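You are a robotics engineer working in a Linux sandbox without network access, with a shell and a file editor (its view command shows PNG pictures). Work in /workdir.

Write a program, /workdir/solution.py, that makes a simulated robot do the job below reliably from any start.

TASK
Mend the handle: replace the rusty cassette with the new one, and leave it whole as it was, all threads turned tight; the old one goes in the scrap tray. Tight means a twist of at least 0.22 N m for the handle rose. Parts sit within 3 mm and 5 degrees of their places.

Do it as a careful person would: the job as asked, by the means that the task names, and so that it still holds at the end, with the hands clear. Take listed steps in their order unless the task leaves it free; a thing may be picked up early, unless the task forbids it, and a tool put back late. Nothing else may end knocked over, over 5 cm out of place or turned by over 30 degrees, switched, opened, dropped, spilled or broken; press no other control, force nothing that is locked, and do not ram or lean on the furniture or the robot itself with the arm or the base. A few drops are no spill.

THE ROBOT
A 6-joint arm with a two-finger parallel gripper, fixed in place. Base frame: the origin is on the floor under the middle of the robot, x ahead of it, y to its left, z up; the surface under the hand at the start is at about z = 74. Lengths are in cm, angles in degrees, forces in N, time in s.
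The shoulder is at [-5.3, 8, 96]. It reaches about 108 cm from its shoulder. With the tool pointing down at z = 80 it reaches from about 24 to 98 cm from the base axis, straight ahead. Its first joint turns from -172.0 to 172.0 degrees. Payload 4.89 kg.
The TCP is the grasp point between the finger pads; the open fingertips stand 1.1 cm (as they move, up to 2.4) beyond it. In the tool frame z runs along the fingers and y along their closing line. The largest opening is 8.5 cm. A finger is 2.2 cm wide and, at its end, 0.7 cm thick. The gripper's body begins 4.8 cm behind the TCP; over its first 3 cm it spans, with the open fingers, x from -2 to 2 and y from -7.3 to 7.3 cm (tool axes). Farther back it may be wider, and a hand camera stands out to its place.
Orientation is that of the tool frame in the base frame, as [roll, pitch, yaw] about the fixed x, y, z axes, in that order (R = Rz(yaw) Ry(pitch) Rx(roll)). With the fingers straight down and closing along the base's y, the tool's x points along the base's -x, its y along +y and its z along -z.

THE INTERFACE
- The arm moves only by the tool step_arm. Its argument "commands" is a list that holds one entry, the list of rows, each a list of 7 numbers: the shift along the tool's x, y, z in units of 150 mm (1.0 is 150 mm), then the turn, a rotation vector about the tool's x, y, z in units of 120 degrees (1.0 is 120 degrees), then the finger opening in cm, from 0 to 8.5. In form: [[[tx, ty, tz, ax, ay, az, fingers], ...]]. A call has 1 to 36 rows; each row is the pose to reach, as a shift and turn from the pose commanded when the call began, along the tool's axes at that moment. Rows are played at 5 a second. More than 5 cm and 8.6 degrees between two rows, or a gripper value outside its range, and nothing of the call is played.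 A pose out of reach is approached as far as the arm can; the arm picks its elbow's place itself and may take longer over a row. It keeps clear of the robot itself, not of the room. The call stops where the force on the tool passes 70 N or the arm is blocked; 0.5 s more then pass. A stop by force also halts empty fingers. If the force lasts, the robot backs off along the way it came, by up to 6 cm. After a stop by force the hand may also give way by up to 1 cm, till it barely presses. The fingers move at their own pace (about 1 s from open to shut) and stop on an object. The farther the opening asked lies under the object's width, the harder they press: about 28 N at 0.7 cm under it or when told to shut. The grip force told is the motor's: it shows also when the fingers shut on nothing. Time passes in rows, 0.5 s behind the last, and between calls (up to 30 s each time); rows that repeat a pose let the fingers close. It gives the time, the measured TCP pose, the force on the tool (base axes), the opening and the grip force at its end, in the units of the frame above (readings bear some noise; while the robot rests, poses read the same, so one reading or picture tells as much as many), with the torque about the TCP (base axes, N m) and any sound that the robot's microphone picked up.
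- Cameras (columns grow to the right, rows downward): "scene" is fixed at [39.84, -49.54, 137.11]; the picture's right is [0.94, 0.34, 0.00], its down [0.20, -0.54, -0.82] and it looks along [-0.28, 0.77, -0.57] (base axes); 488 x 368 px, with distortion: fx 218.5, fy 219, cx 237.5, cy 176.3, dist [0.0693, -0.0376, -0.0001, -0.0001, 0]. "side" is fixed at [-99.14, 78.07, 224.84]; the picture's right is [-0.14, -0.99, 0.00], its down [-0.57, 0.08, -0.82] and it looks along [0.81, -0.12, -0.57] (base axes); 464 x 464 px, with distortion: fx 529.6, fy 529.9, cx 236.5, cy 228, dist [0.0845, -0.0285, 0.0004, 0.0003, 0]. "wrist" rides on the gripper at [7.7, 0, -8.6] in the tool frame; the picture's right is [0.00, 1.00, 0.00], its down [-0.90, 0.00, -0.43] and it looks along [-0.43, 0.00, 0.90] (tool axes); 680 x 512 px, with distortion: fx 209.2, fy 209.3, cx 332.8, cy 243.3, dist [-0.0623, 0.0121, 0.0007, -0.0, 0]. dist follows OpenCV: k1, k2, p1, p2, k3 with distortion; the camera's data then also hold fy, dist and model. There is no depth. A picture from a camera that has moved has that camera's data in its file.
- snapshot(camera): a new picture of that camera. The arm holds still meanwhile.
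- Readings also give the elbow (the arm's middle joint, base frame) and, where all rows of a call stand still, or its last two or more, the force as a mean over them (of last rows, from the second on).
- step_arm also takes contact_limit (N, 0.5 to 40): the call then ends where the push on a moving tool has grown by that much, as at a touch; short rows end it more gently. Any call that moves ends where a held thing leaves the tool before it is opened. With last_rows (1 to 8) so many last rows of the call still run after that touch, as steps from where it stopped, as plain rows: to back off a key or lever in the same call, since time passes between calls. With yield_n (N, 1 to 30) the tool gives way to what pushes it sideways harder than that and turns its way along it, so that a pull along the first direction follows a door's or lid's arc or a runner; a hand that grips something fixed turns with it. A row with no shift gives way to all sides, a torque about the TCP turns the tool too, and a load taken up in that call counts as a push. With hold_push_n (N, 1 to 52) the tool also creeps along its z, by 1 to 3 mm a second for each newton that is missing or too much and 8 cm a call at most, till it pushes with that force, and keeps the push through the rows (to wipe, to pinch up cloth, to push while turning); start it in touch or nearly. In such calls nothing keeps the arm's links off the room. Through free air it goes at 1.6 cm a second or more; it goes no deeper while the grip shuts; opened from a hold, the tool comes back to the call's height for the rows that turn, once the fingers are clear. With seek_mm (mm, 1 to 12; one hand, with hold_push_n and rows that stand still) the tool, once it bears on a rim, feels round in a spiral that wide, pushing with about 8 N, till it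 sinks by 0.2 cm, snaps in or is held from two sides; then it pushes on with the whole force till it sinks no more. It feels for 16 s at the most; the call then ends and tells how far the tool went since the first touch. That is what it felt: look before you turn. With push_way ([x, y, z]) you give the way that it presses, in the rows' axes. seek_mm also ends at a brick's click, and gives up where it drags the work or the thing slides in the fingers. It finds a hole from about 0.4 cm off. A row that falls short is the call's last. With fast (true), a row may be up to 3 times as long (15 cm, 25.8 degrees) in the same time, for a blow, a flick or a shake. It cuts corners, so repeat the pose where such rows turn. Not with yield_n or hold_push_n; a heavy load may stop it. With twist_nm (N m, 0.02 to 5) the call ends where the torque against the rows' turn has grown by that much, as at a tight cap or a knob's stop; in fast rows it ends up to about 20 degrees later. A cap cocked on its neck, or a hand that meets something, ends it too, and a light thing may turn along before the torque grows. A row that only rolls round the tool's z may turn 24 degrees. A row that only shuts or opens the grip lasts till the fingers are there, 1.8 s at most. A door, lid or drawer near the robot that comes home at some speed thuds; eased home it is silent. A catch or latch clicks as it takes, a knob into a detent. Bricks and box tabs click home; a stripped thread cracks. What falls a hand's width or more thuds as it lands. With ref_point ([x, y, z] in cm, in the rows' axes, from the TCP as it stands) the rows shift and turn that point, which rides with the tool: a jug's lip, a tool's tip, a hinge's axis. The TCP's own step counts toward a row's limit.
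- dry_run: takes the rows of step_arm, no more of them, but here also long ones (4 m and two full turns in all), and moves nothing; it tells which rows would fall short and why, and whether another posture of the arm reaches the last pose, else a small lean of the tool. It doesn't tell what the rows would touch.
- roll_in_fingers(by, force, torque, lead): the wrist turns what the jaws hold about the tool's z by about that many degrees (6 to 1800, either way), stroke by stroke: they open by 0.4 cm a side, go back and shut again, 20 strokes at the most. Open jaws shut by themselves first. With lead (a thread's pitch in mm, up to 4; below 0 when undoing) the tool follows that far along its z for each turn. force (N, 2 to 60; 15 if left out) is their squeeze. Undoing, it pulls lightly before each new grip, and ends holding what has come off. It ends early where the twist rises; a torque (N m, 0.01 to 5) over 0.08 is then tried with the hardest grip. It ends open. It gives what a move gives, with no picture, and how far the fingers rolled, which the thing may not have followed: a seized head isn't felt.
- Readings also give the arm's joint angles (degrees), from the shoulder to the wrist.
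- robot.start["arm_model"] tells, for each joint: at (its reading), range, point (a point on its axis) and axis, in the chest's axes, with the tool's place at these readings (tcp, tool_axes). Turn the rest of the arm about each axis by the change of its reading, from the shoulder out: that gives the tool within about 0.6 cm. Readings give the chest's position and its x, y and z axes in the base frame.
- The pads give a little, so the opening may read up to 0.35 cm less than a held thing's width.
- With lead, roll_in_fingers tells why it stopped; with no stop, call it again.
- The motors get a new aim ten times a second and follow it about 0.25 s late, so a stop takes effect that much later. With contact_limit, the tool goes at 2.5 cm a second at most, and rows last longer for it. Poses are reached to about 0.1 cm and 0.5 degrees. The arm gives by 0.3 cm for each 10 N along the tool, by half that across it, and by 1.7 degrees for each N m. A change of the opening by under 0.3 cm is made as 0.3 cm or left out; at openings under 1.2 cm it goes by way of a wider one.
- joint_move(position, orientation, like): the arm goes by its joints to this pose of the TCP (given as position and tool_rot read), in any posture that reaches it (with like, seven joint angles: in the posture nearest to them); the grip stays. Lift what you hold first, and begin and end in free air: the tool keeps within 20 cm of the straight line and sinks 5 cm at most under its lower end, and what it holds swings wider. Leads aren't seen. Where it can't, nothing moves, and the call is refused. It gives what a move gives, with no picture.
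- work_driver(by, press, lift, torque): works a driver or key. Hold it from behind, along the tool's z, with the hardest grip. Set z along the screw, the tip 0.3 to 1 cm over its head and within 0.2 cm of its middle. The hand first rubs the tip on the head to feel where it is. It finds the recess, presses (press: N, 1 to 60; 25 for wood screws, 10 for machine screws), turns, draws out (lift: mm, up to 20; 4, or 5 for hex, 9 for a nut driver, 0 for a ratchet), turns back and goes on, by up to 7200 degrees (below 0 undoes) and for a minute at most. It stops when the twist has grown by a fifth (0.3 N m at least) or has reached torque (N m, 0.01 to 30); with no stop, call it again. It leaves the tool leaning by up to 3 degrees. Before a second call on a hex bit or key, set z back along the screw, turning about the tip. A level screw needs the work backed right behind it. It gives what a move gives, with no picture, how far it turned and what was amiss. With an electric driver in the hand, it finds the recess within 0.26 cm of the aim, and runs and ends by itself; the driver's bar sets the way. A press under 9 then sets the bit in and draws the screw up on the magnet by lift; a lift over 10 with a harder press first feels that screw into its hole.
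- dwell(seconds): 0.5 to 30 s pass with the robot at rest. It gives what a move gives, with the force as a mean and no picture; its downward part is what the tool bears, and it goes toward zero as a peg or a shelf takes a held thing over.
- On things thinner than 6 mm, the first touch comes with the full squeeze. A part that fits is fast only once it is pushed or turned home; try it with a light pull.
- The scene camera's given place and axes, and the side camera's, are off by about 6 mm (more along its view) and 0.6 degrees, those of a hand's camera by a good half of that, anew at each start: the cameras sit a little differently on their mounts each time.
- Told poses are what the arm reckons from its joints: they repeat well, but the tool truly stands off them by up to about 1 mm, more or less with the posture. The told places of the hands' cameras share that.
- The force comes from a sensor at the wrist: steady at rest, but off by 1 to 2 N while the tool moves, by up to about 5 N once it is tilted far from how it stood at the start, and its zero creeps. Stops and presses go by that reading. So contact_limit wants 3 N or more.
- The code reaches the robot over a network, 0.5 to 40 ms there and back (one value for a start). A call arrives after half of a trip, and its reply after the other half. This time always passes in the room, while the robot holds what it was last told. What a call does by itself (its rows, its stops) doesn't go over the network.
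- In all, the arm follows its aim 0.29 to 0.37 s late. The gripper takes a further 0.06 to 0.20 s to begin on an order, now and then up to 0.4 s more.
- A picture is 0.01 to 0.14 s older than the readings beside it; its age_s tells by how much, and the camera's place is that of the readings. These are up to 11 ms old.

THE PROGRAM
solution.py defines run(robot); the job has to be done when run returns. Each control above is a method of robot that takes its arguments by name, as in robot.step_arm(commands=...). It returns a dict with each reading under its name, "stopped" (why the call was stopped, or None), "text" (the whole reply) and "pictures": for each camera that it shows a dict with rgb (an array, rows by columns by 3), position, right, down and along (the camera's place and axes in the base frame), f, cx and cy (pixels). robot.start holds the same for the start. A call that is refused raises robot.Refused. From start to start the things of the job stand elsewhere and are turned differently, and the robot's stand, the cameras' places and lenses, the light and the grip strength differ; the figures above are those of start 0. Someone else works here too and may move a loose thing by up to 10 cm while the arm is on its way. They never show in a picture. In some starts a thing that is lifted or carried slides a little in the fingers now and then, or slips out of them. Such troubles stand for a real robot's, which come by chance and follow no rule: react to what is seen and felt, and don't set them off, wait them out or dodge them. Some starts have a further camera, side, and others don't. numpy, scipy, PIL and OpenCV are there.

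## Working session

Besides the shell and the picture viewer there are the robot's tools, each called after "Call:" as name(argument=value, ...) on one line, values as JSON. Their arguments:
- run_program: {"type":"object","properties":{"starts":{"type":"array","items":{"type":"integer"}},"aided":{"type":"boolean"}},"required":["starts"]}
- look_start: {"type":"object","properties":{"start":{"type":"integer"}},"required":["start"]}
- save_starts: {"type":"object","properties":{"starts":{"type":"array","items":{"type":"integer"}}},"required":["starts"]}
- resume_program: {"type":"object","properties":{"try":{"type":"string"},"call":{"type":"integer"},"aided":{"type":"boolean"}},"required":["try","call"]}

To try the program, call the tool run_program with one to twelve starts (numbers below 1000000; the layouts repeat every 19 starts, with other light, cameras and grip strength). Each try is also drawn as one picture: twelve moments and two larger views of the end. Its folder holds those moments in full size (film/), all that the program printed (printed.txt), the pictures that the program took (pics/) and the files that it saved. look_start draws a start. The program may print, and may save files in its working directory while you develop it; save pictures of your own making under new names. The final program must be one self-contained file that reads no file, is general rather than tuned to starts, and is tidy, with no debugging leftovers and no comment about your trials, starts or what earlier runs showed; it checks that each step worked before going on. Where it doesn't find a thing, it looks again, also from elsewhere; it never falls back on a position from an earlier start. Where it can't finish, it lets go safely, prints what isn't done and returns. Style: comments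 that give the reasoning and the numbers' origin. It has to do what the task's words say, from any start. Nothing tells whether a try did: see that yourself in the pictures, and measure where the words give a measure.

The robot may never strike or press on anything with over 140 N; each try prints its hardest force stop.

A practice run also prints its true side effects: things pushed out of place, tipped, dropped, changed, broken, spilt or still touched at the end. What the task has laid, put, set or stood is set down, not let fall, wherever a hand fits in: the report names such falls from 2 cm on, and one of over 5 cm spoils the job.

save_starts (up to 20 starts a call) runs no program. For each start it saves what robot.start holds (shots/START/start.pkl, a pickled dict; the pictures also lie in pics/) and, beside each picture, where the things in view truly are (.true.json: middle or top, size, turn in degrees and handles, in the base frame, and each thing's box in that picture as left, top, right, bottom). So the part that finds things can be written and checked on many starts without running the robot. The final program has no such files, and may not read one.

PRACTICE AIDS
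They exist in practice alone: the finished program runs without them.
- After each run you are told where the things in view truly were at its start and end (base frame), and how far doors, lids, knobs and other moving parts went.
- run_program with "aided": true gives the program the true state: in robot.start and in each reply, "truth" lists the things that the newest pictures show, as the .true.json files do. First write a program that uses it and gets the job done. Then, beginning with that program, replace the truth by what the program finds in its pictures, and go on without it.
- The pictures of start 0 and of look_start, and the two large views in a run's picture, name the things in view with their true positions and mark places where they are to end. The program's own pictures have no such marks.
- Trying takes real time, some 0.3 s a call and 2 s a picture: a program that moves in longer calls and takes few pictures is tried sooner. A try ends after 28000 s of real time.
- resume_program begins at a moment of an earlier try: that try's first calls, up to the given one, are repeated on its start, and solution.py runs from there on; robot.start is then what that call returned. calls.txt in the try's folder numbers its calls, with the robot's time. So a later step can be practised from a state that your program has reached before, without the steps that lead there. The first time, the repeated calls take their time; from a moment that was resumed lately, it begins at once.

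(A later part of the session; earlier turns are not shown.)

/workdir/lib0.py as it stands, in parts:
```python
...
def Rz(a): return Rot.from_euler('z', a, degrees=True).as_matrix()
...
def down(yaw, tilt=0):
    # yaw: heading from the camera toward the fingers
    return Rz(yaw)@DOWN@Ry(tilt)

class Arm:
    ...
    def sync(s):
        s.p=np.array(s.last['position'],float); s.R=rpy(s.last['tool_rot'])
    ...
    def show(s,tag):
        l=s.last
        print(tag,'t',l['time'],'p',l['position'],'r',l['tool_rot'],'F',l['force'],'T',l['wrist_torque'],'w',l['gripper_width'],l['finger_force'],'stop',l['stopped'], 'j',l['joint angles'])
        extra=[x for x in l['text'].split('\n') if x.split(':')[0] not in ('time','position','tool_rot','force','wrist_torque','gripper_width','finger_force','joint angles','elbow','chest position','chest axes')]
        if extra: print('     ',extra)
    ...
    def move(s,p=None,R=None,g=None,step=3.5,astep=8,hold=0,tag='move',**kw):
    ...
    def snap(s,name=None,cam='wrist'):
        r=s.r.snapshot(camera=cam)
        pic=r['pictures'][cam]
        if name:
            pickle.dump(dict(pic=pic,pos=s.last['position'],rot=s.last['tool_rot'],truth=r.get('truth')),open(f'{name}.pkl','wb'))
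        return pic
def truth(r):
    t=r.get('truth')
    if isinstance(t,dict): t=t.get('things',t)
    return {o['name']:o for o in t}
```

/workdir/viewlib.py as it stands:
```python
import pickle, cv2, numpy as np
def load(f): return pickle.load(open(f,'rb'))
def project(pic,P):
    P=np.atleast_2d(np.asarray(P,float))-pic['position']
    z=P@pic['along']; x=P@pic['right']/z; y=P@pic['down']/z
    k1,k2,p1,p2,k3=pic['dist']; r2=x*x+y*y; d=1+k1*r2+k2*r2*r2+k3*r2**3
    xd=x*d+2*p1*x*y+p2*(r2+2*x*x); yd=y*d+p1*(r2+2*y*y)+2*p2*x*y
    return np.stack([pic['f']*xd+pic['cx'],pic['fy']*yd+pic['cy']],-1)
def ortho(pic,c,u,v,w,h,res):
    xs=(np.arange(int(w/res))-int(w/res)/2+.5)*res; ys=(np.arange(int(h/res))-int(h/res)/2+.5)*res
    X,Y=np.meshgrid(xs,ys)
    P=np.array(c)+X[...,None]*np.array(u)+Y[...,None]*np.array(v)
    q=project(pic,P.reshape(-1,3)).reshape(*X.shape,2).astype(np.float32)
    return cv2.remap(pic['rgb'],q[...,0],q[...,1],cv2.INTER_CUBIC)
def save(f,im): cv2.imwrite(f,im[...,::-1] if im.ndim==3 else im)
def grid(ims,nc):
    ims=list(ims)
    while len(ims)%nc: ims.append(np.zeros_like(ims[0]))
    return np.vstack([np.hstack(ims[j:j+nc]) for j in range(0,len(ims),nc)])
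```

```bash
cd /workdir; echo $PYTHONPATH; cp /tmp/a.py t1.py; python3 t1.py
```

```text
0 [6. 0.] rose r 87.4 cass r 73.0 tray r 67.5 | door frame: base [ 51.3 -70.8] cass [  5.5 -13.9] tray [ 19.5 -11.2] start [ 31.2 -33.3] 209.2 332.8 243.3 [-0.0623  0.0121] [-7.76  0.04  8.49] [ 0.43   0.    -0.903]
1 [6. 0.] rose r 79.5 cass r 65.8 tray r 65.7 | door frame: base [ 51.3 -60.7] cass [24.9 -0.4] tray [37.5  3.5] start [ 13.2 -15. ] 209.2 332.8 243.3 [-0.0623  0.0121] [-7.88  0.04  8.44] [ 0.43   0.    -0.903]
2 [6. 0.] rose r 90.4 cass r 71.0 tray r 76.6 | door frame: base [ 56.2 -70.8] cass [ 18. -11.] tray [37.5  3.5] start [  3.6 -50.7] 209.2 332.8 243.3 [-0.0623  0.0121] [-7.67  0.14  8.48] [ 0.428 -0.003 -0.904]
3 [6. 0.] rose r 76.4 cass r 70.3 tray r 64.9 | door frame: base [ 46.2 -60.8] cass [ -2.8 -10.5] tray [37.5  3.5] start [25.3 -6.9] 209.2 332.8 243.3 [-0.0623  0.0121] [-7.75  0.06  8.49] [ 0.432  0.    -0.902]
4 [6. 0.] rose r 76.4 cass r 76.0 tray r 54.2 | door frame: base [ 46.2 -60.8] cass [15.9  8.8] tray [29.3 -9.3] start [  5.  -22.2] 209.2 332.8 243.3 [-0.0623  0.0121] [-7.71  0.06  8.5 ] [ 0.43   0.002 -0.903]
5 [6. 0.] rose r 79.5 cass r 82.7 tray r 65.7 | door frame: base [ 51.3 -60.7] cass [ 8.7 10.1] tray [37.5  3.5] start [ -1.3 -37.3] 209.2 332.8 243.3 [-0.0623  0.0121] [-7.78  0.03  8.5 ] [ 0.431 -0.    -0.902]
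6 [6. 0.] rose r 90.4 cass r 76.4 tray r 76.6 | door frame: base [ 56.2 -70.8] cass [25.5 -0.8] tray [37.5  3.5] start [  5.9 -44.8] 209.2 332.8 243.3 [-0.0623  0.0121] [-7.61 -0.05  8.51] [ 0.431  0.    -0.902]
7 [6. 0.] rose r 73.4 cass r 75.6 tray r 56.4 | door frame: base [ 41.2 -60.7] cass [16.5 10.7] tray [25.5 -6.6] start [39.3 -0.7] 209.2 332.8 243.3 [-0.0623  0.0121] [-7.7   0.11  8.49] [ 0.428  0.001 -0.904]
8 [6. 0.] rose r 81.9 cass r 64.5 tray r 82.3 | door frame: base [ 41.2 -70.8] cass [25.8 -8.1] tray [21.4  9.1] start [  3.  -47.6] 209.2 332.8 243.3 [-0.0623  0.0121] [-7.77  0.02  8.51] [ 0.43  -0.002 -0.903]
9 [6. 0.] rose r 72.4 cass r 79.0 tray r 59.9 | door frame: base [ 46.2 -55.7] cass [ 5.5 12. ] tray [37.5  3.5] start [42.8  0.5] 209.2 332.8 243.3 [-0.0623  0.0121] [-7.65 -0.06  8.52] [ 0.43   0.001 -0.903]
10 [6. 0.] rose r 84.0 cass r 79.3 tray r 79.3 | door frame: base [ 36.3 -75.7] cass [24.8  2.8] tray [37.5  3.5] start [ 23.3 -30.6] 209.2 332.8 243.3 [-0.0623  0.0121] [-7.6  -0.08  8.48] [ 0.432 -0.    -0.902]
11 [6. 0.] rose r 87.4 cass r 70.5 tray r 75.5 | door frame: base [ 51.3 -70.8] cass [17.7 -8.8] tray [37.5  3.5] start [  7.  -38.4] 209.2 332.8 243.3 [-0.0623  0.0121] [-7.6   0.05  8.47] [ 0.431 -0.    -0.902]
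12 [6. 0.] rose r 83.3 cass r 69.5 tray r 70.0 | door frame: base [ 51.2 -65.8] cass [  6.8 -12.3] tray [32.5  1.7] start [40.2 -7.7] 209.2 332.8 243.3 [-0.0623  0.0121] [-7.7   0.07  8.49] [ 0.43  -0.    -0.903]
13 [6. 0.] rose r 87.4 cass r 66.7 tray r 77.7 | door frame: base [ 51.3 -70.8] cass [26.4 -8.9] tray [28.9  3.6] start [ 43.3 -28.8] 209.2 332.8 243.3 [-0.0623  0.0121] [-7.62 -0.04  8.52] [ 0.429  0.001 -0.904]
14 [6. 0.] rose r 80.4 cass r 62.3 tray r 63.8 | door frame: base [ 46.2 -65.8] cass [20.6 -8.9] tray [31.3 -3.7] start [ -4.1 -35.7] 209.2 332.8 243.3 [-0.0623  0.0121] [-7.75 -0.04  8.53] [ 0.432  0.001 -0.902]
15 [6. 0.] rose r 79.5 cass r 75.7 tray r 74.3 | door frame: base [ 36.3 -70.8] cass [23.   3.7] tray [37.5  3.5] start [ 62.1 -23.7] 209.2 332.8 243.3 [-0.0623  0.0121] [-7.66 -0.1   8.46] [ 0.429  0.001 -0.903]
16 [6. 0.] rose r 79.5 cass r 61.5 tray r 65.7 | door frame: base [ 51.3 -60.7] cass [26.  -4.7] tray [37.5  3.5] start [ 22.  -21.1] 209.2 332.8 243.3 [-0.0623  0.0121] [-7.75 -0.08  8.49] [ 0.43  -0.    -0.903]
17 [6. 0.] rose r 75.8 cass r 55.7 tray r 60.8 | door frame: base [ 51.3 -55.8] cass [  9.8 -18.6] tray [37.5  3.5] start [ 16.  -11.2] 209.2 332.8 243.3 [-0.0623  0.0121] [-7.71  0.06  8.47] [ 0.431  0.    -0.902]
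18 [6. 0.] rose r 75.4 cass r 78.0 tray r 64.0 | door frame: base [ 47. -59.] cass [7.5 8.3] tray [23.   0.3] start [ 20.7 -24.8] 209.2 332.8 243.3 [-0.0623  0.0121] [-7.59 -0.03  8.5 ] [ 0.429 -0.    -0.903]
[13.80261569  0.         44.47829471 39.19922193 12.69875978 14.14539148] {'at': [19.5, -10.22, 0.0, 110.27, 100.01, 89.99, 19.53], 'range': [[-170.0, 170.0], [-95.0, 112.0], [0.0, 0.0], [2.0, 164.0], [-66.0, 273.0], [-170.0, 170.0], [-175.0, 175.0]], 'point': [[6.0, 0.0, 0.0], [1.39, 13.01, 0.0], [1.39, 13.01, 0.0], [-1.34, -1.86, 41.83], [35.04, 11.03, 34.98], [30.8, 23.0, 34.98], [40.22, 26.34, 24.97]], 'axis': [[0.0, 0.0, 1.0], [-0.3339, 0.9426, 0.0], [0.0, 0.0, 0.0], [-0.3339, 0.9426, 0.0], [0.3339, -0.9426, 0.0], [-0.9426, -0.3339, 0.0008], [-0.0008, -0.0001, -1.0]], 'slides': [False, False, False, False, False, False, False], 'tcp': [40.21, 26.34, 10.77], 'tool_axes': [[-1.0, 0.0005, 0.0008], [0.0005, 1.0, -0.0001], [-0.0008, -0.0001, -1.0]]}
```

View /workdir/v/o.png

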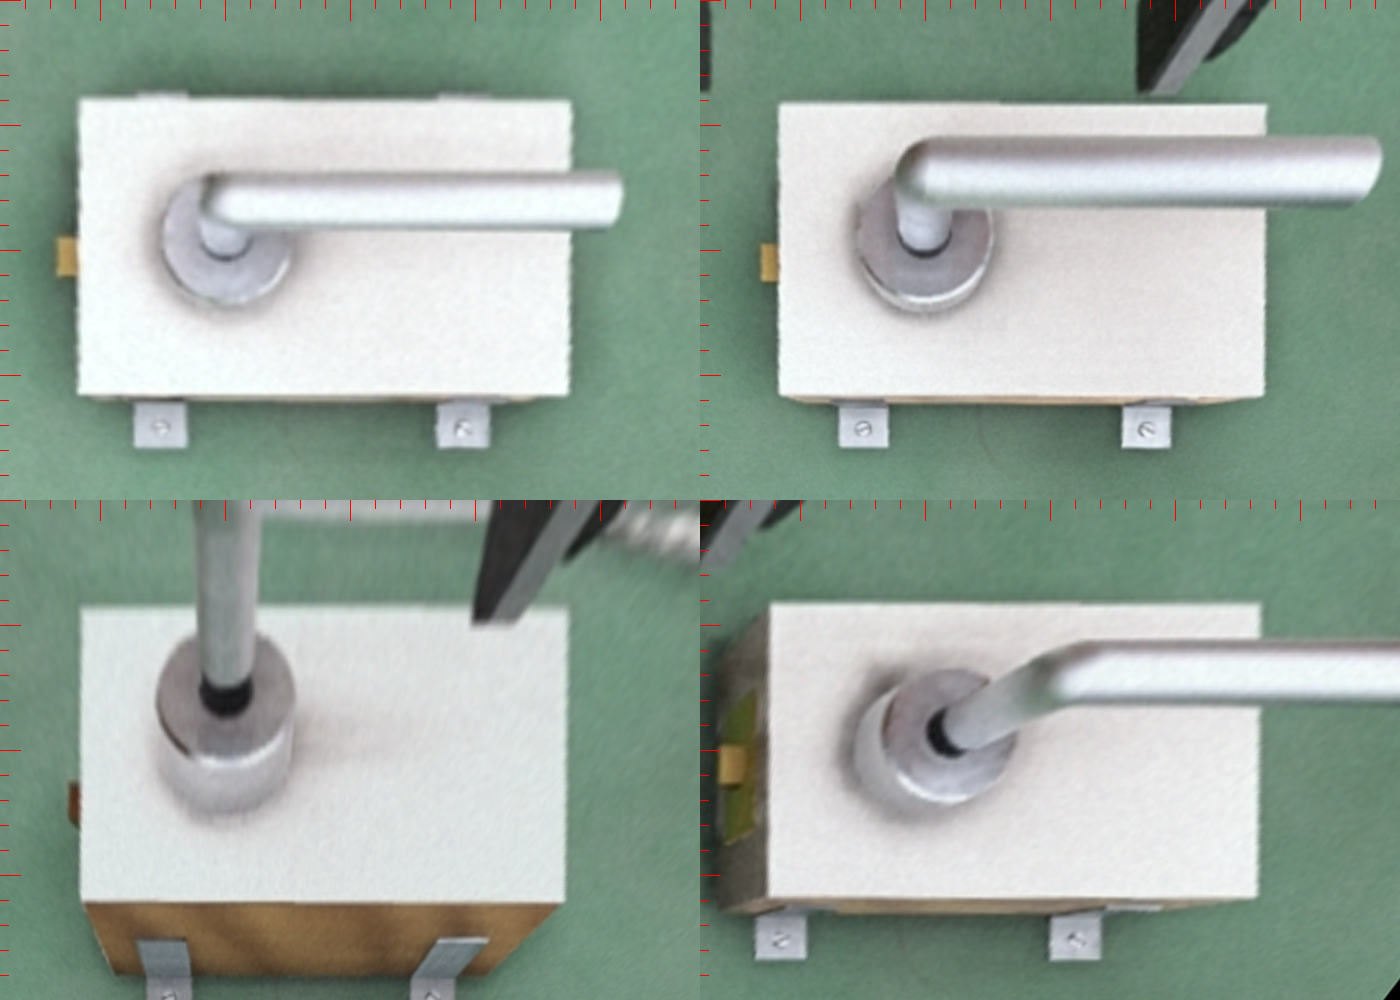

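```bash
cd /workdir; cat > main0.py <<'EOF'
def tr(a,names):
    T=truth(a.r.snapshot(camera='wrist'))
    for n,o in T.items():
        if any(k in n for k in names): print('    ',{k:v for k,v in o.items() if k not in('box',)})
def run(robot):
    a=Arm(robot)
    T=truth(robot.start)
    c=np.array(T['handle rose']['centre']); yaw=T['handle rose']['yaw']
    D=lambda x,y,z: np.array([c[0],c[1],0])+Rz(yaw)@[x,y,z]
    a.move(D(0,0,92),down(yaw),g=4.5)
    a.snap('b0')
    a.move(D(0.2,0,84.2),step=2,contact_limit=8)
    a.snap('b1')
    a.move(g=0,hold=3)
    a.snap('b2')
    for z in (84.5,84.8,85.2,85.6,86.2,87,88,89):
        a.move(D(0.2,0,z),hold=2)
    a.snap('b3'); tr(a,['lever'])
    a.move(D(11.5,-7.5,89),down(yaw+90))
    a.move(D(11.5,-7.5,81))
    a.snap('b4'); tr(a,['lever'])
    a.move(D(11.5,-7.5,78),step=0.3,contact_limit=3)
    a.snap('b5'); tr(a,['lever'])
    a.move(g=4,hold=3)
    a.move(a.p+[0,0,8])
    a.snap('b6'); tr(a,['lever'])
    a.move(D(0,0,88),g=8.5)
    a.snap('b7'); tr(a,['lever'])
    a.move(D(0,-3,85),down(yaw+90,-20))
    a.snap('b8'); tr(a,['lever'])
    a.move(D(0,0,88),down(yaw+90),g=6.5)
    a.move(D(0,0,80.7),step=1,contact_limit=5)
    a.snap('b9')
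    a.move(g=4,hold=3)
    a.snap('b10')
EOF
cat lib0.py main0.py > solution.py
```

```text
(no output)
```

Call:
run_program(starts=[17], aided=true)

```text
start 17: the program ran to its end; ended at 38 s after 38 calls; force stops 0; side effects: lev rose is still touched; picture: runs/003_start17/film.png
truly, at the start (base frame, cm): cassette middle [3.0, 55.6, 74.4], turned 33.0 degrees; nylon bush middle [9.2, 75.7, 80.2], turned -45.0 degrees; handle rose middle [9.2, 75.7, 79.3], turned -45.0 degrees; door lever middle [13.3, 71.6, 83.0], turned -45.0 degrees; lev scrap top [38.2, 51.6, 74.4], turned -45.0 degrees; scrap tray middle [38.2, 51.6, 75.5], turned -45.0 degrees; leaflet middle [39.0, 85.5, 87.3], turned -57.0 degrees
truly, at the end (base frame, cm): cassette middle [3.0, 55.6, 74.4], turned 33.0 degrees; nylon bush middle [9.2, 75.7, 80.2], turned -45.0 degrees; handle rose middle [9.2, 75.7, 79.3], turned -45.0 degrees; door lever middle [16.0, 66.1, 78.1], turned 45.0 degrees; lev scrap top [38.2, 51.6, 74.4], turned -45.0 degrees; lever rest middle [-3.9, 101.5, 76.1], turned -45.0 degrees; leaflet middle [39.0, 85.5, 87.3], turned -57.0 degrees; scrap tray middle [38.2, 51.6, 75.5], turned -45.0 degrees
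.0, -0.1, -135.3] F [0.1, -0.1, -0.1] T [0.0, -0.01, 0.02] w 3.99 0.0 stop None j [72.1, 33.7, 0.0, 101.7, 135.3, 90.0, 27.3]
      ['mean force: [-0.01, 0.04, 0.0]', "joints allow a turn about the tool's z of: [140.0, -200.0]"]
move t 28.1 p [12.04, 62.2, 87.2] r [-180.0, 0.0, -135.3] F [0.5, 0.1, -1.3] T [0.0, 0.06, -0.01] w 3.99 0.0 stop None j [72.1, 26.6, 0.0, 98.6, 125.2, 90.0, 27.3]
      ["joints allow a turn about the tool's z of: [140.0, -200.0]"]
     {'name': 'door lever', 'centre': [16.0, 66.1, 78.1], 'size': [13.4, 1.9, 4.4], 'yaw': 45.0, 'tilt': 11, 'foot_top_z': [75.8, 80.4]}
     {'name': 'lever rest', 'centre': [-3.9, 101.5, 76.1], 'size': [16.0, 6.0, 4.3], 'yaw': -45.0, 'tilt': 0, 'foot_top_z': [74.0, 78.3]}
move t 29.7 p [9.01, 75.69, 88.07] r [-179.9, -0.1, -134.9] F [-0.2, 0.3, -0.8] T [-0.04, -0.04, 0.01] w 8.52 0.2 stop None j [77.5, 42.1, 0.0, 70.8, 112.7, 90.0, 32.4]
      ["joints allow a turn about the tool's z of: [140.0, -200.0]"]
     {'name': 'door lever', 'centre': [16.0, 66.1, 78.1], 'size': [13.4, 1.9, 4.4], 'yaw': 45.0, 'tilt': 11, 'foot_top_z': [75.8, 80.4]}
     {'name': 'lever rest', 'centre': [-3.9, 101.5, 76.1], 'size': [16.0, 6.0, 4.3], 'yaw': -45.0, 'tilt': 0, 'foot_top_z': [74.0, 78.3]}
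move t 31.0 p [7.05, 73.63, 85.02] r [179.9, 20.0, -134.8] F [0.3, 0.4, -0.6] T [-0.03, -0.01, -0.01] w 8.52 0.0 stop None j [82.6, 38.2, 0.0, 90.3, 144.7, 101.9, 35.7]
      ["joints allow a turn about the tool's z of: [140.0, -210.0]"]
     {'name': 'door lever', 'centre': [16.0, 66.1, 78.1], 'size': [13.4, 1.9, 4.4], 'yaw': 45.0, 'tilt': 11, 'foot_top_z': [75.8, 80.4]}
     {'name': 'lever rest', 'centre': [-3.9, 101.5, 76.1], 'size': [16.0, 6.0, 4.3], 'yaw': -45.0, 'tilt': 0, 'foot_top_z': [74.0, 78.3]}
move t 32.3 p [9.11, 75.69, 87.99] r [180.0, -0.1, -134.7] F [0.4, 0.0, -0.6] T [-0.02, 0.06, 0.0] w 6.51 0.0 stop None j [77.5, 42.1, 0.0, 70.9, 112.9, 90.0, 32.2]
      ["joints allow a turn about the tool's z of: [140.0, -200.0]"]
move t 35.9 p [9.11, 75.71, 80.73] r [180.0, -0.1, -134.7] F [-0.1, 0.0, 0.1] T [-0.01, 0.0, 0.0] w 6.51 0.0 stop None j [77.5, 46.8, 0.0, 74.1, 120.8, 90.0, 32.2]
      ["joints allow a turn about the tool's z of: [140.0, -200.0]"]
move t 37.8 p [9.2, 75.65, 80.76] r [-179.8, -0.1, -134.7] F [2.5, -2.1, -0.1] T [0.22, 0.15, 0.09] w 5.19 31.6 stop None j [77.5, 46.8, 0.0, 74.1, 120.7, 90.2, 32.2]
      ['mean force: [1.85, -2.22, 0.9]', "joints allow a turn about the tool's z of: [140.0, -200.0]"]
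```

```bash
cd /workdir; sed -i "s/'chest position','chest axes')\]/'chest position','chest axes',\"joints allow a turn about the tool's z of\")]/" lib0.py; grep -v "^ *\[\"joints allow" runs/003_start17/printed.txt | grep -v 'lever rest' | cut -c1-170 | head -42; python3 -c "
from viewlib import *
R='runs/003_start17/'
save('v/a.png',grid([cv2.resize(load(R+f'b{n}.pkl')['pic']['rgb'][130:430,170:510],None,fx=1.4,fy=1.4,interpolation=cv2.INTER_CUBIC) for n in range(11)],4))
"
```

```text
move t 2.1 p [9.17, 75.67, 91.99] r [-179.9, 0.1, 134.9] F [1.0, 0.3, 0.2] T [-0.06, 0.15, 0.02] w 4.53 0.0 stop None j [77.4, 40.1, 0.0, 68.2, 108.2, 90.0, 122.5]
move t 6.0 p [9.35, 75.49, 84.15] r [180.0, 0.0, 135.0] F [0.1, 0.8, -0.4] T [-0.13, 0.01, 0.0] w 4.53 0.0 stop None j [77.3, 44.1, 0.0, 73.4, 117.6, 90.1, 122.2]
move t 8.1 p [9.36, 75.5, 84.15] r [179.9, 0.0, 135.0] F [0.4, 1.0, -0.2] T [-0.07, -0.03, 0.0] w 1.89 31.8 stop None j [77.3, 44.2, 0.0, 73.4, 117.6, 90.1, 122.2]
      ['mean force: [0.23, 0.77, -0.47]', "joints allow a turn about the tool's z of: [50.0, -290.0]"]
move t 9.4 p [9.36, 75.51, 84.15] r [179.9, 0.0, 135.0] F [-0.1, 0.8, -8.7] T [-0.07, -0.07, 0.0] w 1.89 32.3 stop None j [77.3, 44.1, 0.0, 73.4, 117.6, 90.1, 122.2]
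      ['mean force: [0.22, 1.2, -7.76]', "joints allow a turn about the tool's z of: [50.0, -290.0]"]
move t 10.6 p [9.37, 75.5, 84.77] r [179.9, -0.1, 135.0] F [-0.4, 0.3, -1.3] T [-0.02, -0.03, -0.01] w 1.89 31.9 stop None j [77.2, 43.8, 0.0, 73.1, 117.0, 90.0, 122.2]
      ['mean force: [-0.32, -0.02, -1.62]', "joints allow a turn about the tool's z of: [50.0, -290.0]", 'heard: pop']
move t 11.9 p [9.37, 75.5, 85.1] r [180.0, -0.1, 135.0] F [-0.1, -0.2, -1.6] T [0.06, 0.01, -0.01] w 1.89 31.5 stop None j [77.2, 43.5, 0.0, 73.0, 116.6, 90.0, 122.2]
      ['mean force: [-0.15, 0.04, -1.53]', "joints allow a turn about the tool's z of: [50.0, -290.0]"]
move t 13.2 p [9.37, 75.53, 85.56] r [180.0, -0.1, 135.0] F [-0.2, 0.3, -1.9] T [-0.01, 0.01, 0.0] w 1.89 31.4 stop None j [77.2, 43.3, 0.0, 72.7, 116.1, 90.0, 122.2]
      ['mean force: [-0.09, 0.3, -1.75]', "joints allow a turn about the tool's z of: [50.0, -290.0]"]
move t 14.5 p [9.36, 75.51, 86.18] r [180.0, -0.1, 135.0] F [-0.1, 0.1, -2.0] T [0.02, 0.03, 0.0] w 1.89 31.4 stop None j [77.2, 42.9, 0.0, 72.4, 115.4, 90.0, 122.2]
      ['mean force: [-0.11, -0.01, -1.86]', "joints allow a turn about the tool's z of: [50.0, -290.0]"]
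move t 15.8 p [9.37, 75.53, 87.0] r [180.0, -0.1, 135.0] F [0.0, 0.0, -1.6] T [0.03, 0.03, 0.01] w 1.89 31.5 stop None j [77.2, 42.4, 0.0, 72.0, 114.5, 90.0, 122.2]
      ['mean force: [-0.03, -0.18, -1.62]', "joints allow a turn about the tool's z of: [50.0, -290.0]"]
move t 17.0 p [9.35, 75.51, 87.98] r [180.0, 0.0, 135.0] F [0.6, 0.2, -1.7] T [0.01, 0.12, -0.01] w 1.89 31.2 stop None j [77.2, 41.8, 0.0, 71.4, 113.3, 90.0, 122.2]
      ['mean force: [0.26, 0.11, -1.49]', "joints allow a turn about the tool's z of: [50.0, -290.0]"]
move t 18.3 p [9.33, 75.52, 88.96] r [180.0, -0.1, 135.0] F [0.2, 0.4, -1.8] T [0.0, 0.07, 0.0] w 1.89 31.9 stop None j [77.2, 41.3, 0.0, 70.8, 112.2, 90.0, 122.2]
      ['mean force: [0.2, 0.0, -1.9]', "joints allow a turn about the tool's z of: [50.0, -290.0]"]
     {'name': 'door lever', 'centre': [13.3, 71.6, 87.8], 'size': [13.4, 1.9, 4.4], 'yaw': -45.0, 'tilt': 0, 'foot_top_z': [85.6, 90.0]}
move t 21.4 p [12.04, 62.26, 88.97] r [180.0, -0.2, -135.2] F [0.2, 0.6, -1.3] T [-0.16, 0.08, 0.0] w 1.89 31.2 stop None j [72.1, 25.3, 0.0, 97.4, 122.6, 89.9, 27.3]
move t 22.7 p [12.04, 62.18, 81.01] r [180.0, -0.2, -135.3] F [0.3, 0.4, -1.1] T [-0.1, 0.06, 0.04] w 1.89 31.4 stop None j [72.0, 32.0, 0.0, 101.2, 133.0, 89.9, 27.3]
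     {'name': 'door lever', 'centre': [16.0, 66.1, 79.9], 'size': [13.4, 1.9, 4.4], 'yaw': 45.0, 'tilt': 0, 'foot_top_z': [77.6, 82.1]}
move t 24.9 p [12.05, 62.21, 79.2] r [180.0, -0.1, -135.3] F [0.0, 0.2, 0.8] T [-0.02, 0.02, 0.03] w 1.89 32.0 stop stopped in row 8: the force on the tool changed by as 
     {'name': 'door lever', 'centre': [16.0, 66.1, 78.1], 'size': [13.4, 1.9, 4.4], 'yaw': 45.0, 'tilt': 0, 'foot_top_z': [75.9, 80.3]}
move t 26.9 p [12.04, 62.21, 79.2] r [180.0, -0.1, -135.3] F [0.1, -0.1, -0.1] T [0.0, -0.01, 0.02] w 3.99 0.0 stop None j [72.1, 33.7, 0.0, 101.7, 135.3, 90.0, 27.3]
      ['mean force: [-0.01, 0.04, 0.0]', "joints allow a turn about the tool's z of: [140.0, -200.0]"]
move t 28.1 p [12.04, 62.2, 87.2] r [-180.0, 0.0, -135.3] F [0.5, 0.1, -1.3] T [0.0, 0.06, -0.01] w 3.99 0.0 stop None j [72.1, 26.6, 0.0, 98.6, 125.2, 90.0, 27.3]
     {'name': 'door lever', 'centre': [16.0, 66.1, 78.1], 'size': [13.4, 1.9, 4.4], 'yaw': 45.0, 'tilt': 11, 'foot_top_z': [75.8, 80.4]}
move t 29.7 p [9.01, 75.69, 88.07] r [-179.9, -0.1, -134.9] F [-0.2, 0.3, -0.8] T [-0.04, -0.04, 0.01] w 8.52 0.2 stop None j [77.5, 42.1, 0.0, 70.8, 112.7, 90.0, 32.4]
     {'name': 'door lever', 'centre': [16.0, 66.1, 78.1], 'size': [13.4, 1.9, 4.4], 'yaw': 45.0, 'tilt': 11, 'foot_top_z': [75.8, 80.4]}
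move t 31.0 p [7.05, 73.63, 85.02] r [179.9, 20.0, -134.8] F [0.3, 0.4, -0.6] T [-0.03, -0.01, -0.01] w 8.52 0.0 stop None j [82.6, 38.2, 0.0, 90.3, 144.7, 101.9, 35.7]
     {'name': 'door lever', 'centre': [16.0, 66.1, 78.1], 'size': [13.4, 1.9, 4.4], 'yaw': 45.0, 'tilt': 11, 'foot_top_z': [75.8, 80.4]}
move t 32.3 p [9.11, 75.69, 87.99] r [180.0, -0.1, -134.7] F [0.4, 0.0, -0.6] T [-0.02, 0.06, 0.0] w 6.51 0.0 stop None j [77.5, 42.1, 0.0, 70.9, 112.9, 90.0, 32.2]
move t 35.9 p [9.11, 75.71, 80.73] r [180.0, -0.1, -134.7] F [-0.1, 0.0, 0.1] T [-0.01, 0.0, 0.0] w 6.51 0.0 stop None j [77.5, 46.8, 0.0, 74.1, 120.8, 90.0, 32.2]
move t 37.8 p [9.2, 75.65, 80.76] r [-179.8, -0.1, -134.7] F [2.5, -2.1, -0.1] T [0.22, 0.15, 0.09] w 5.19 31.6 stop None j [77.5, 46.8, 0.0, 74.1, 120.7, 90.2, 32.2]
      ['mean force: [1.85, -2.22, 0.9]', "joints allow a turn about the tool's z of: [140.0, -200.0]"]
```

View /workdir/v/a.png

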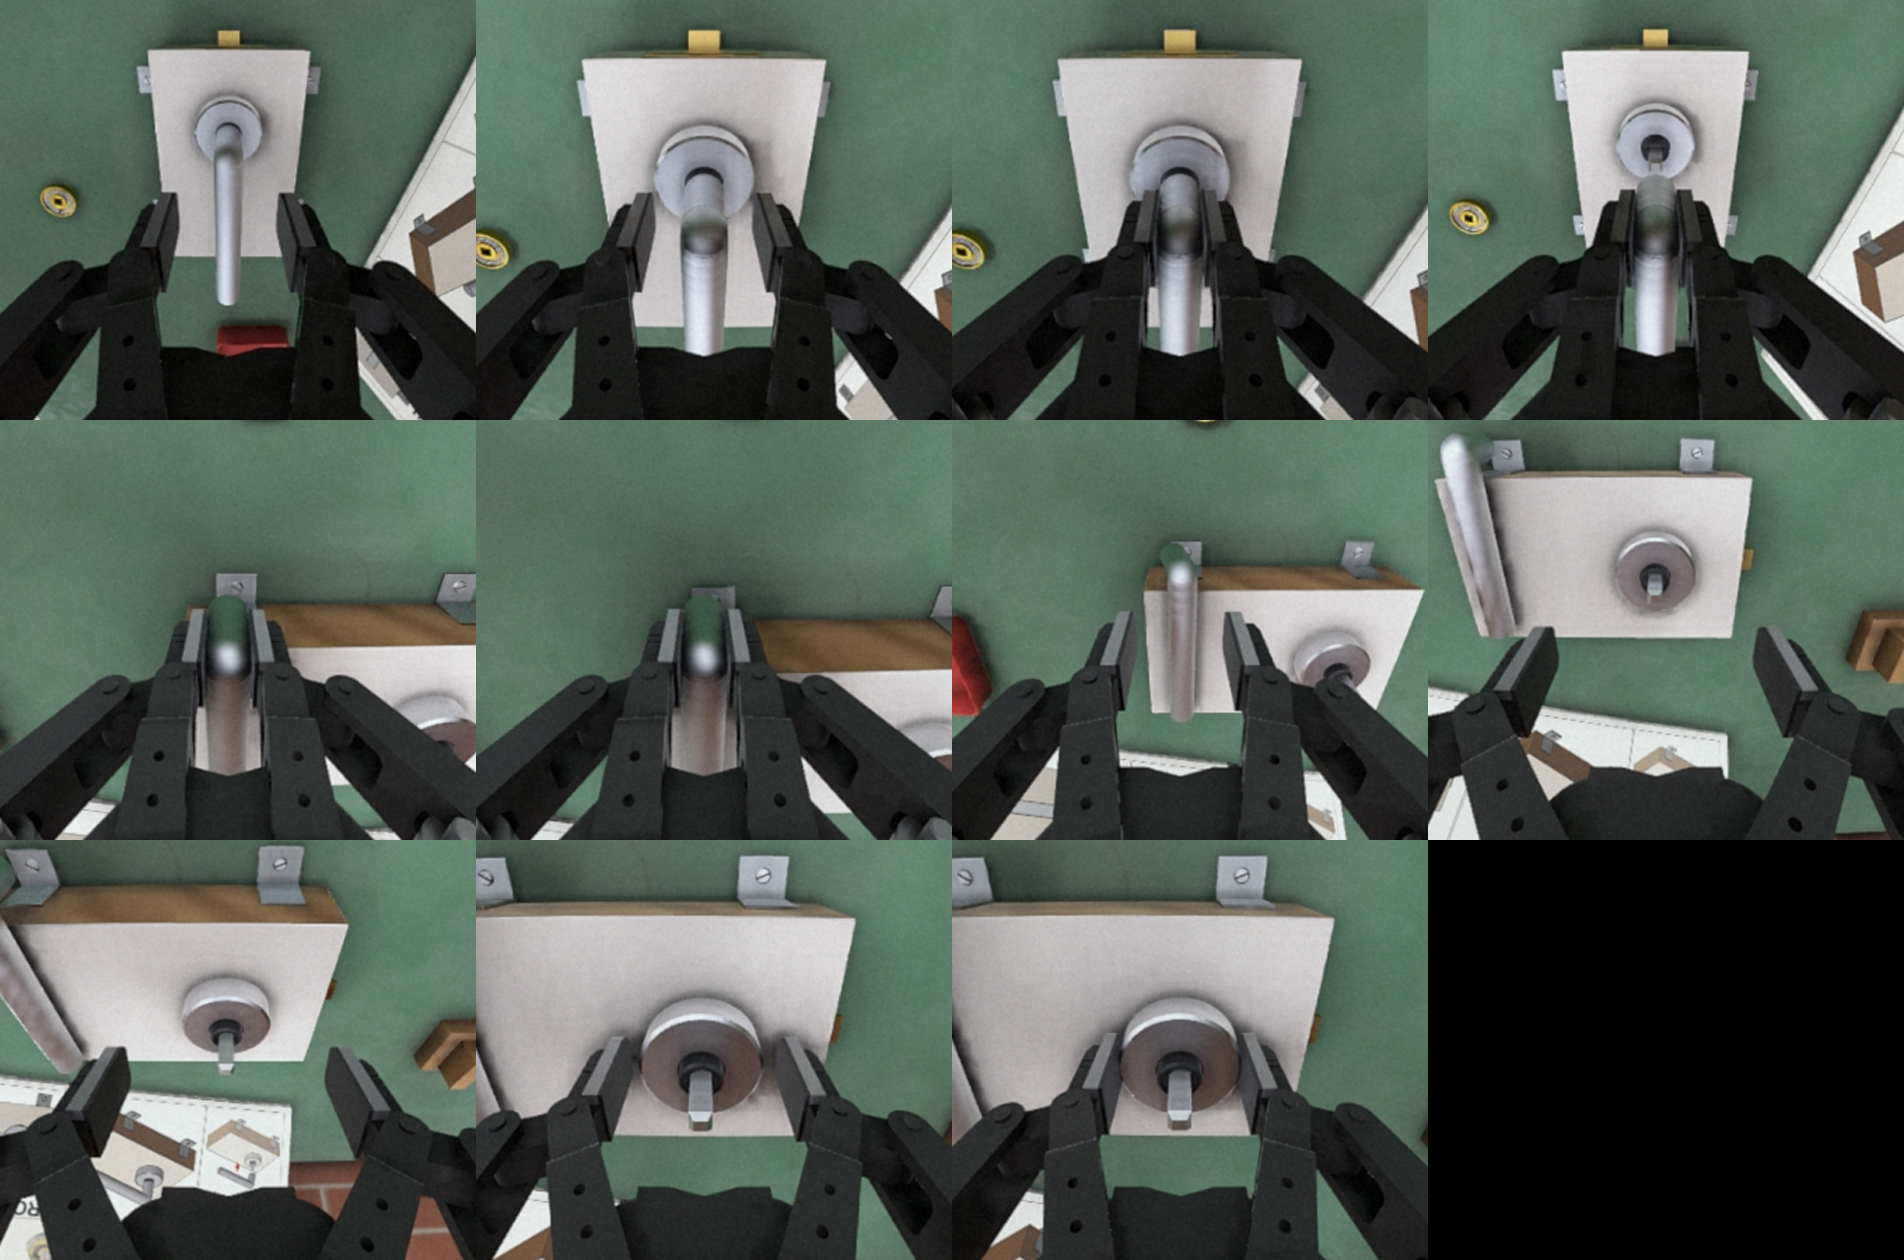

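```bash
cd /workdir; cat >> lib0.py <<'EOF'
def tr(a,names,name=None):
    r=a.r.snapshot(camera='wrist'); T=truth(r)
    if name: pickle.dump(dict(pic=r['pictures']['wrist'],pos=a.last['position'],rot=a.last['tool_rot'],truth=r.get('truth')),open(f'{name}.pkl','wb'))
    for n,o in T.items():
        if any(k in n for k in names): print('    ',n,o.get('centre'),'yaw',o.get('yaw'),'tilt',o.get('tilt'),o.get('foot_top_z'),o['size'])
    return T
EOF
cat > main0.py <<'EOF'
def run(robot):
    a=Arm(robot); a.grip=4
    c=np.array([9.2,75.7]); yaw=-45
    D=lambda x,y,z: np.array([c[0],c[1],0])+Rz(yaw)@[x,y,z]
    R0=a.R
    for k in (3,6,10,20,40,90):
        a.move(R=Rz(k)@R0,hold=2,astep=5)
        tr(a,['rose'])
    a.move(g=6.2,hold=3)
    a.move(R=R0)
    for i in range(6):
        a.last=robot.roll_in_fingers(by=-180,force=30,lead=-1.5); a.sync(); a.show('roll')
        tr(a,['rose','bush','rusty'],f'c{i}')
        if a.last['gripper_width']<5.4: break
EOF
cat lib0.py main0.py > solution.py
```

```text
(no output)
```

Call:
resume_program(try="003_start17", call=38, aided=true)

```text
start 17: the program ran to its end; ended at 170 s after 26 calls; force stops 0; side effects: none; picture: runs/004_start17/film.png
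truly, at the start (base frame, cm): cassette middle [3.0, 55.6, 74.4], turned 33.0 degrees; nylon bush middle [9.2, 75.7, 80.2], turned -45.0 degrees; handle rose middle [9.2, 75.7, 79.3], turned -45.0 degrees; door lever middle [13.3, 71.6, 83.0], turned -45.0 degrees; lev scrap top [38.2, 51.6, 74.4], turned -45.0 degrees; scrap tray middle [38.2, 51.6, 75.5], turned -45.0 degrees; leaflet middle [39.0, 85.5, 87.3], turned -57.0 degrees
truly, at the end (base frame, cm): cassette middle [3.0, 55.6, 74.4], turned 33.0 degrees; nylon bush middle [9.2, 75.7, 80.2], turned -45.0 degrees; handle rose middle [9.2, 75.7, 79.6], turned 43.0 degrees; door lever middle [16.0, 66.1, 78.1], turned 45.0 degrees; lev scrap top [38.2, 51.6, 74.4], turned -45.0 degrees; lever rest middle [-3.9, 101.5, 76.1], turned -45.0 degrees; leaflet middle [39.0, 85.5, 87.3], turned -57.0 degrees; scrap tray middle [38.2, 51.6, 75.5], turned -45.0 degrees
5, 46.8, 0.0, 74.2, 121.0, 90.0, 32.3]
roll t 65.5 p [9.22, 75.57, 80.86] r [-180.0, 0.3, 45.2] F [0.4, 0.3, -0.6] T [-0.06, 0.06, -0.01] w 6.51 0.1 stop None j [77.3, 46.6, 0.0, 74.2, 120.6, 89.9, -147.9]
      ['mean force: [0.31, 0.64, -0.98]', 'fingers rolled: -180.0', 'strokes: 2']
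     nylon bush [9.2, 75.7, 80.2] yaw -45.0 tilt 0 [79.6, 80.8] [3.7, 3.7, 1.2]
     handle rose [9.2, 75.7, 79.4] yaw -136.0 tilt 0 [78.6, 80.2] [5.2, 5.2, 1.6]
roll t 85.7 p [9.24, 75.7, 80.93] r [179.3, 0.4, 45.3] F [0.2, -0.2, -0.5] T [0.03, 0.02, -0.01] w 6.51 0.0 stop None j [77.5, 46.9, 0.0, 73.3, 119.6, 90.4, -147.8]
      ['mean force: [0.16, -0.25, -0.38]', 'fingers rolled: -180.0', 'strokes: 2']
     nylon bush [9.2, 75.7, 80.2] yaw -45.0 tilt 0 [79.6, 80.8] [3.7, 3.7, 1.2]
     handle rose [9.2, 75.7, 79.4] yaw 44.0 tilt 0 [78.6, 80.2] [5.2, 5.2, 1.6]
roll t 106.6 p [9.18, 75.65, 80.99] r [179.9, 0.3, 45.3] F [0.2, 0.3, -0.9] T [-0.05, 0.03, 0.01] w 6.51 0.1 stop None j [77.4, 46.6, 0.0, 74.0, 120.3, 90.0, -147.9]
      ['mean force: [0.12, 0.42, -0.8]', 'fingers rolled: -180.0', 'strokes: 2']
     nylon bush [9.2, 75.7, 80.2] yaw -45.0 tilt 0 [79.6, 80.8] [3.7, 3.7, 1.2]
     handle rose [9.2, 75.7, 79.5] yaw -137.0 tilt 0 [78.7, 80.3] [5.2, 5.2, 1.6]
roll t 127.8 p [9.23, 75.7, 81.04] r [-180.0, 0.1, 45.2] F [-0.1, -0.5, -0.5] T [0.04, -0.02, 0.01] w 6.51 0.1 stop None j [77.3, 46.6, 0.0, 74.0, 120.5, 89.9, -147.9]
      ['mean force: [-0.12, -0.23, -0.71]', 'fingers rolled: -180.0', 'strokes: 2']
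     nylon bush [9.2, 75.7, 80.2] yaw -45.0 tilt 0 [79.6, 80.8] [3.7, 3.7, 1.2]
     handle rose [9.2, 75.7, 79.5] yaw 43.0 tilt 0 [78.7, 80.3] [5.2, 5.2, 1.6]
roll t 148.8 p [9.16, 75.65, 81.08] r [-180.0, 0.0, 45.1] F [0.2, 0.2, -0.6] T [-0.03, 0.04, 0.02] w 6.51 0.1 stop None j [77.4, 46.4, 0.0, 74.3, 120.7, 90.0, -147.7]
      ['mean force: [0.34, 0.08, -0.76]', 'fingers rolled: -180.0', 'strokes: 2']
     nylon bush [9.2, 75.7, 80.2] yaw -45.0 tilt 0 [79.6, 80.8] [3.7, 3.7, 1.2]
     handle rose [9.2, 75.7, 79.6] yaw -137.0 tilt 0 [78.8, 80.4] [5.2, 5.2, 1.6]
roll t 170.1 p [9.24, 75.69, 81.17] r [-179.9, 0.1, 44.8] F [0.1, 0.1, -0.2] T [-0.04, 0.02, 0.01] w 6.51 0.0 stop None j [77.3, 46.5, 0.0, 74.0, 120.5, 89.9, -147.5]
      ['mean force: [0.24, -0.04, -0.32]', 'fingers rolled: -180.0', 'strokes: 2']
     nylon bush [9.2, 75.7, 80.2] yaw -45.0 tilt 0 [79.6, 80.8] [3.7, 3.7, 1.2]
     handle rose [9.2, 75.7, 79.6] yaw 43.0 tilt 0 [78.8, 80.4] [5.2, 5.2, 1.6]
```

```bash
cd /workdir; head -22 runs/004_start17/printed.txt | cut -c1-200; tail -3 runs/004_start17/calls.txt
cat > main0.py <<'EOF'
def run(robot):
    a=Arm(robot); a.grip=6.5
    c=np.array([9.2,75.7]); yaw=-45
    D=lambda x,y,z: np.array([c[0],c[1],0])+Rz(yaw)@[x,y,z]
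    for i in range(8):
        a.last=robot.roll_in_fingers(by=-180,force=30,lead=-1.0); a.sync(); a.show('roll')
        tr(a,['rose','bush','rusty'],f'c{i}')
        if a.last['gripper_width']<5.4: break
    a.grip=4
    a.move(a.p+[0,0,1],step=.3,hold=2,contact_limit=8)
    tr(a,['rose','bush','rusty'],f'd0')
    a.move(a.p+[0,0,5],step=1,hold=2,contact_limit=8)
    tr(a,['rose','bush','rusty'],f'd1')
EOF
cat lib0.py main0.py > solution.py
```

```text
move t 39.1 p [9.16, 75.62, 80.75] r [-179.7, 0.3, -132.0] F [2.7, -6.0, 0.7] T [0.18, 0.26, -0.18] w 5.19 32.0 stop None j [77.5, 46.7, 0.0, 74.4, 121.2, 90.4, 29.5]
      ['mean force: [2.2, -4.5, 0.67]']
     handle rose [9.2, 75.7, 79.3] yaw -42.0 tilt 0 [78.5, 80.1] [5.2, 5.2, 1.6]
move t 40.4 p [9.16, 75.62, 80.74] r [-179.7, 0.2, -129.1] F [1.9, -3.6, 0.4] T [0.01, -0.16, -0.01] w 5.19 32.0 stop None j [77.5, 46.7, 0.0, 74.3, 121.0, 90.3, 26.6]
      ['mean force: [2.15, -4.92, 0.91]']
     handle rose [9.2, 75.7, 79.3] yaw -40.0 tilt 0 [78.5, 80.1] [5.2, 5.2, 1.6]
move t 41.7 p [9.16, 75.62, 80.74] r [-179.7, 0.3, -124.7] F [2.2, -3.1, -0.5] T [0.1, 0.16, 0.06] w 5.19 32.4 stop None j [77.5, 46.7, 0.0, 74.4, 121.2, 90.4, 22.2]
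      ['mean force: [2.93, -4.16, 0.55]']
     handle rose [9.2, 75.7, 79.3] yaw -35.0 tilt 0 [78.5, 80.1] [5.2, 5.2, 1.6]
move t 43.2 p [9.17, 75.62, 80.74] r [-179.6, 0.0, -114.9] F [2.8, -3.9, 0.6] T [-0.29, -0.32, -0.02] w 5.19 31.8 stop None j [77.5, 46.8, 0.0, 74.2, 120.8, 90.4, 12.4]
      ['mean force: [2.48, -4.0, 0.42]']
     handle rose [9.2, 75.7, 79.3] yaw -26.0 tilt 0 [78.5, 80.1] [5.2, 5.2, 1.6]
move t 45.1 p [9.18, 75.62, 80.73] r [-179.6, 0.0, -94.7] F [4.1, -4.8, 0.1] T [0.03, 0.18, -0.03] w 5.19 32.1 stop None j [77.5, 46.7, 0.0, 74.4, 121.2, 90.4, -7.7]
      ['mean force: [2.46, -4.36, 0.35]']
     handle rose [9.2, 75.7, 79.3] yaw -5.0 tilt 0 [78.5, 80.1] [5.2, 5.2, 1.6]
move t 48.2 p [9.19, 75.63, 80.73] r [-179.6, -0.1, -45.0] F [2.7, -3.6, 1.3] T [-0.46, 0.19, -0.02] w 5.19 32.0 stop None j [77.5, 46.6, 0.0, 74.6, 121.5, 90.3, -57.5]
      ['mean force: [2.75, -3.72, 0.93]']
     handle rose [9.2, 75.7, 79.3] yaw 44.0 tilt 0 [78.5, 80.1] [5.2, 5.2, 1.6]
move t 51.0 p [9.19, 75.63, 80.73] r [-179.6, -0.1, -45.0] F [0.1, 0.2, -0.1] T [-0.03, 0.0, -0.01] w 6.21 0.1 stop None j [77.5, 46.6, 0.0, 74.6, 121.4, 90.3, -57.6]
      ['mean force: [0.12, 0.2, -0.1]']
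move t 54.1 p [9.09, 75.71, 80.72] r [-180.0, 0.0, -134.8] F [0.0, 0.0, -0.8] T [-0.01, -0.01, 0.0] w 6.21 0.1 stop None j [77.5, 46.8, 0.0, 74.2, 121.0, 90.0, 32.3]
roll t 65.5 p [9.22, 75.57, 80.86] r [-180.0, 0.3, 45.2] F [0.4, 0.3, -0.6] T [-0.06, 0.06, -0.01] w 6.51 0.1 stop None j [77.3, 46.6, 0.0, 74.2, 120.6, 89.9, -147.9]
62 148.8 s snapshot
63 170.1 s roll_in_fingers
64 170.1 s snapshot
```

Call:
resume_program(try="004_start17", call=64, aided=true)

```text
start 17: the program ran to its end; ended at 323 s after 18 calls; force stops 0; side effects: lev rose is still touched; picture: runs/005_start17/film.png
truly, at the start (base frame, cm): cassette middle [3.0, 55.6, 74.4], turned 33.0 degrees; nylon bush middle [9.2, 75.7, 80.2], turned -45.0 degrees; handle rose middle [9.2, 75.7, 79.3], turned -45.0 degrees; door lever middle [13.3, 71.6, 83.0], turned -45.0 degrees; lev scrap top [38.2, 51.6, 74.4], turned -45.0 degrees; scrap tray middle [38.2, 51.6, 75.5], turned -45.0 degrees; leaflet middle [39.0, 85.5, 87.3], turned -57.0 degrees
truly, at the end (base frame, cm): cassette middle [3.0, 55.6, 74.4], turned 33.0 degrees; nylon bush middle [9.2, 75.7, 80.2], turned -45.0 degrees; handle rose middle [9.2, 75.6, 86.1], turned -138.0 degrees; door lever middle [16.0, 66.1, 78.1], turned 45.0 degrees; rusty cassette middle [9.2, 75.7, 79.2], turned -45.0 degrees; lev scrap top [38.2, 51.6, 74.4], turned -45.0 degrees; leaflet middle [39.0, 85.5, 87.3], turned -57.0 degrees; lever rest middle [-3.9, 101.5, 76.1], turned -45.0 degrees; scrap tray middle [38.2, 51.6, 75.5], turned -45.0 degrees
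, 81.37] r [-180.0, 0.2, 44.7] F [0.1, 0.1, -0.7] T [-0.03, 0.02, 0.02] w 6.51 0.0 stop None j [77.3, 46.4, 0.0, 73.8, 120.0, 89.9, -147.3]
      ['mean force: [0.09, 0.09, -0.64]', 'fingers rolled: -180.0', 'strokes: 2']
     nylon bush [9.2, 75.7, 80.2] yaw -45.0 tilt 0 [79.6, 80.8] [3.7, 3.7, 1.2]
     handle rose [9.2, 75.7, 79.6] yaw 42.0 tilt 0 [78.8, 80.4] [5.2, 5.2, 1.6]
roll t 278.2 p [9.24, 75.69, 81.49] r [179.9, 0.2, 44.6] F [0.1, -0.2, -0.6] T [0.02, 0.01, 0.01] w 6.51 0.0 stop None j [77.3, 46.3, 0.0, 73.8, 119.8, 89.9, -147.3]
      ['mean force: [0.2, -0.05, -0.7]', 'fingers rolled: -180.0', 'strokes: 2']
     nylon bush [9.2, 75.7, 80.2] yaw -45.0 tilt 0 [79.6, 80.8] [3.7, 3.7, 1.2]
     handle rose [9.2, 75.7, 79.6] yaw -138.0 tilt 0 [78.8, 80.4] [5.2, 5.2, 1.6]
roll t 299.8 p [9.24, 75.7, 81.54] r [-180.0, 0.3, 44.8] F [0.5, 0.2, 0.4] T [-0.04, 0.05, 0.01] w 6.51 0.1 stop None j [77.3, 46.3, 0.0, 73.7, 119.7, 89.8, -147.4]
      ['mean force: [0.35, 0.25, 0.17]', 'fingers rolled: -180.0', 'strokes: 2']
     nylon bush [9.2, 75.7, 80.2] yaw -45.0 tilt 0 [79.6, 80.8] [3.7, 3.7, 1.2]
     handle rose [9.2, 75.7, 79.6] yaw 42.0 tilt 0 [78.8, 80.4] [5.2, 5.2, 1.6]
roll t 318.1 p [9.25, 75.64, 82.05] r [-180.0, 0.3, 44.7] F [0.1, 0.3, -1.7] T [-0.04, 0.03, -0.01] w 5.19 31.0 stop it has come off its thread and is still held j [77.3, 45.9, 0.0, 73.7, 119.3, 89.8, -147.4]
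      ['fingers rolled: -180.0', 'strokes: 2', 'stopped: it has come off its thread and is still held']
     nylon bush [9.2, 75.7, 80.2] yaw -45.0 tilt 0 [79.6, 80.8] [3.7, 3.7, 1.2]
     handle rose [9.2, 75.7, 80.1] yaw -138.0 tilt 1 [79.3, 80.9] [5.2, 5.2, 1.6]
move t 320.0 p [9.23, 75.63, 83.03] r [-180.0, 0.3, 44.7] F [0.3, -0.2, -1.4] T [0.0, 0.05, -0.01] w 5.19 32.1 stop None j [77.3, 45.1, 0.0, 73.3, 118.3, 89.8, -147.4]
      ['mean force: [0.55, -0.1, -1.44]']
     nylon bush [9.2, 75.7, 80.2] yaw -45.0 tilt 0 [79.6, 80.8] [3.7, 3.7, 1.2]
     handle rose [9.2, 75.6, 81.1] yaw -138.0 tilt 1 [80.3, 81.9] [5.2, 5.2, 1.6]
move t 323.1 p [9.21, 75.62, 88.08] r [-180.0, 0.2, 44.7] F [0.0, 0.4, -1.4] T [-0.08, 0.0, -0.01] w 5.19 31.4 stop None j [77.3, 42.0, 0.0, 70.8, 112.7, 89.8, -147.4]
      ['mean force: [0.12, 0.37, -1.36]']
     nylon bush [9.2, 75.7, 80.2] yaw -45.0 tilt 0 [79.6, 80.8] [3.7, 3.7, 1.2]
     handle rose [9.2, 75.6, 86.1] yaw -138.0 tilt 1 [85.3, 87.0] [5.2, 5.2, 1.6]
     rusty cassette [9.2, 75.7, 79.2] yaw -45.0 tilt 0 [78.8, 79.6] [3.8, 3.8, 0.8]
```

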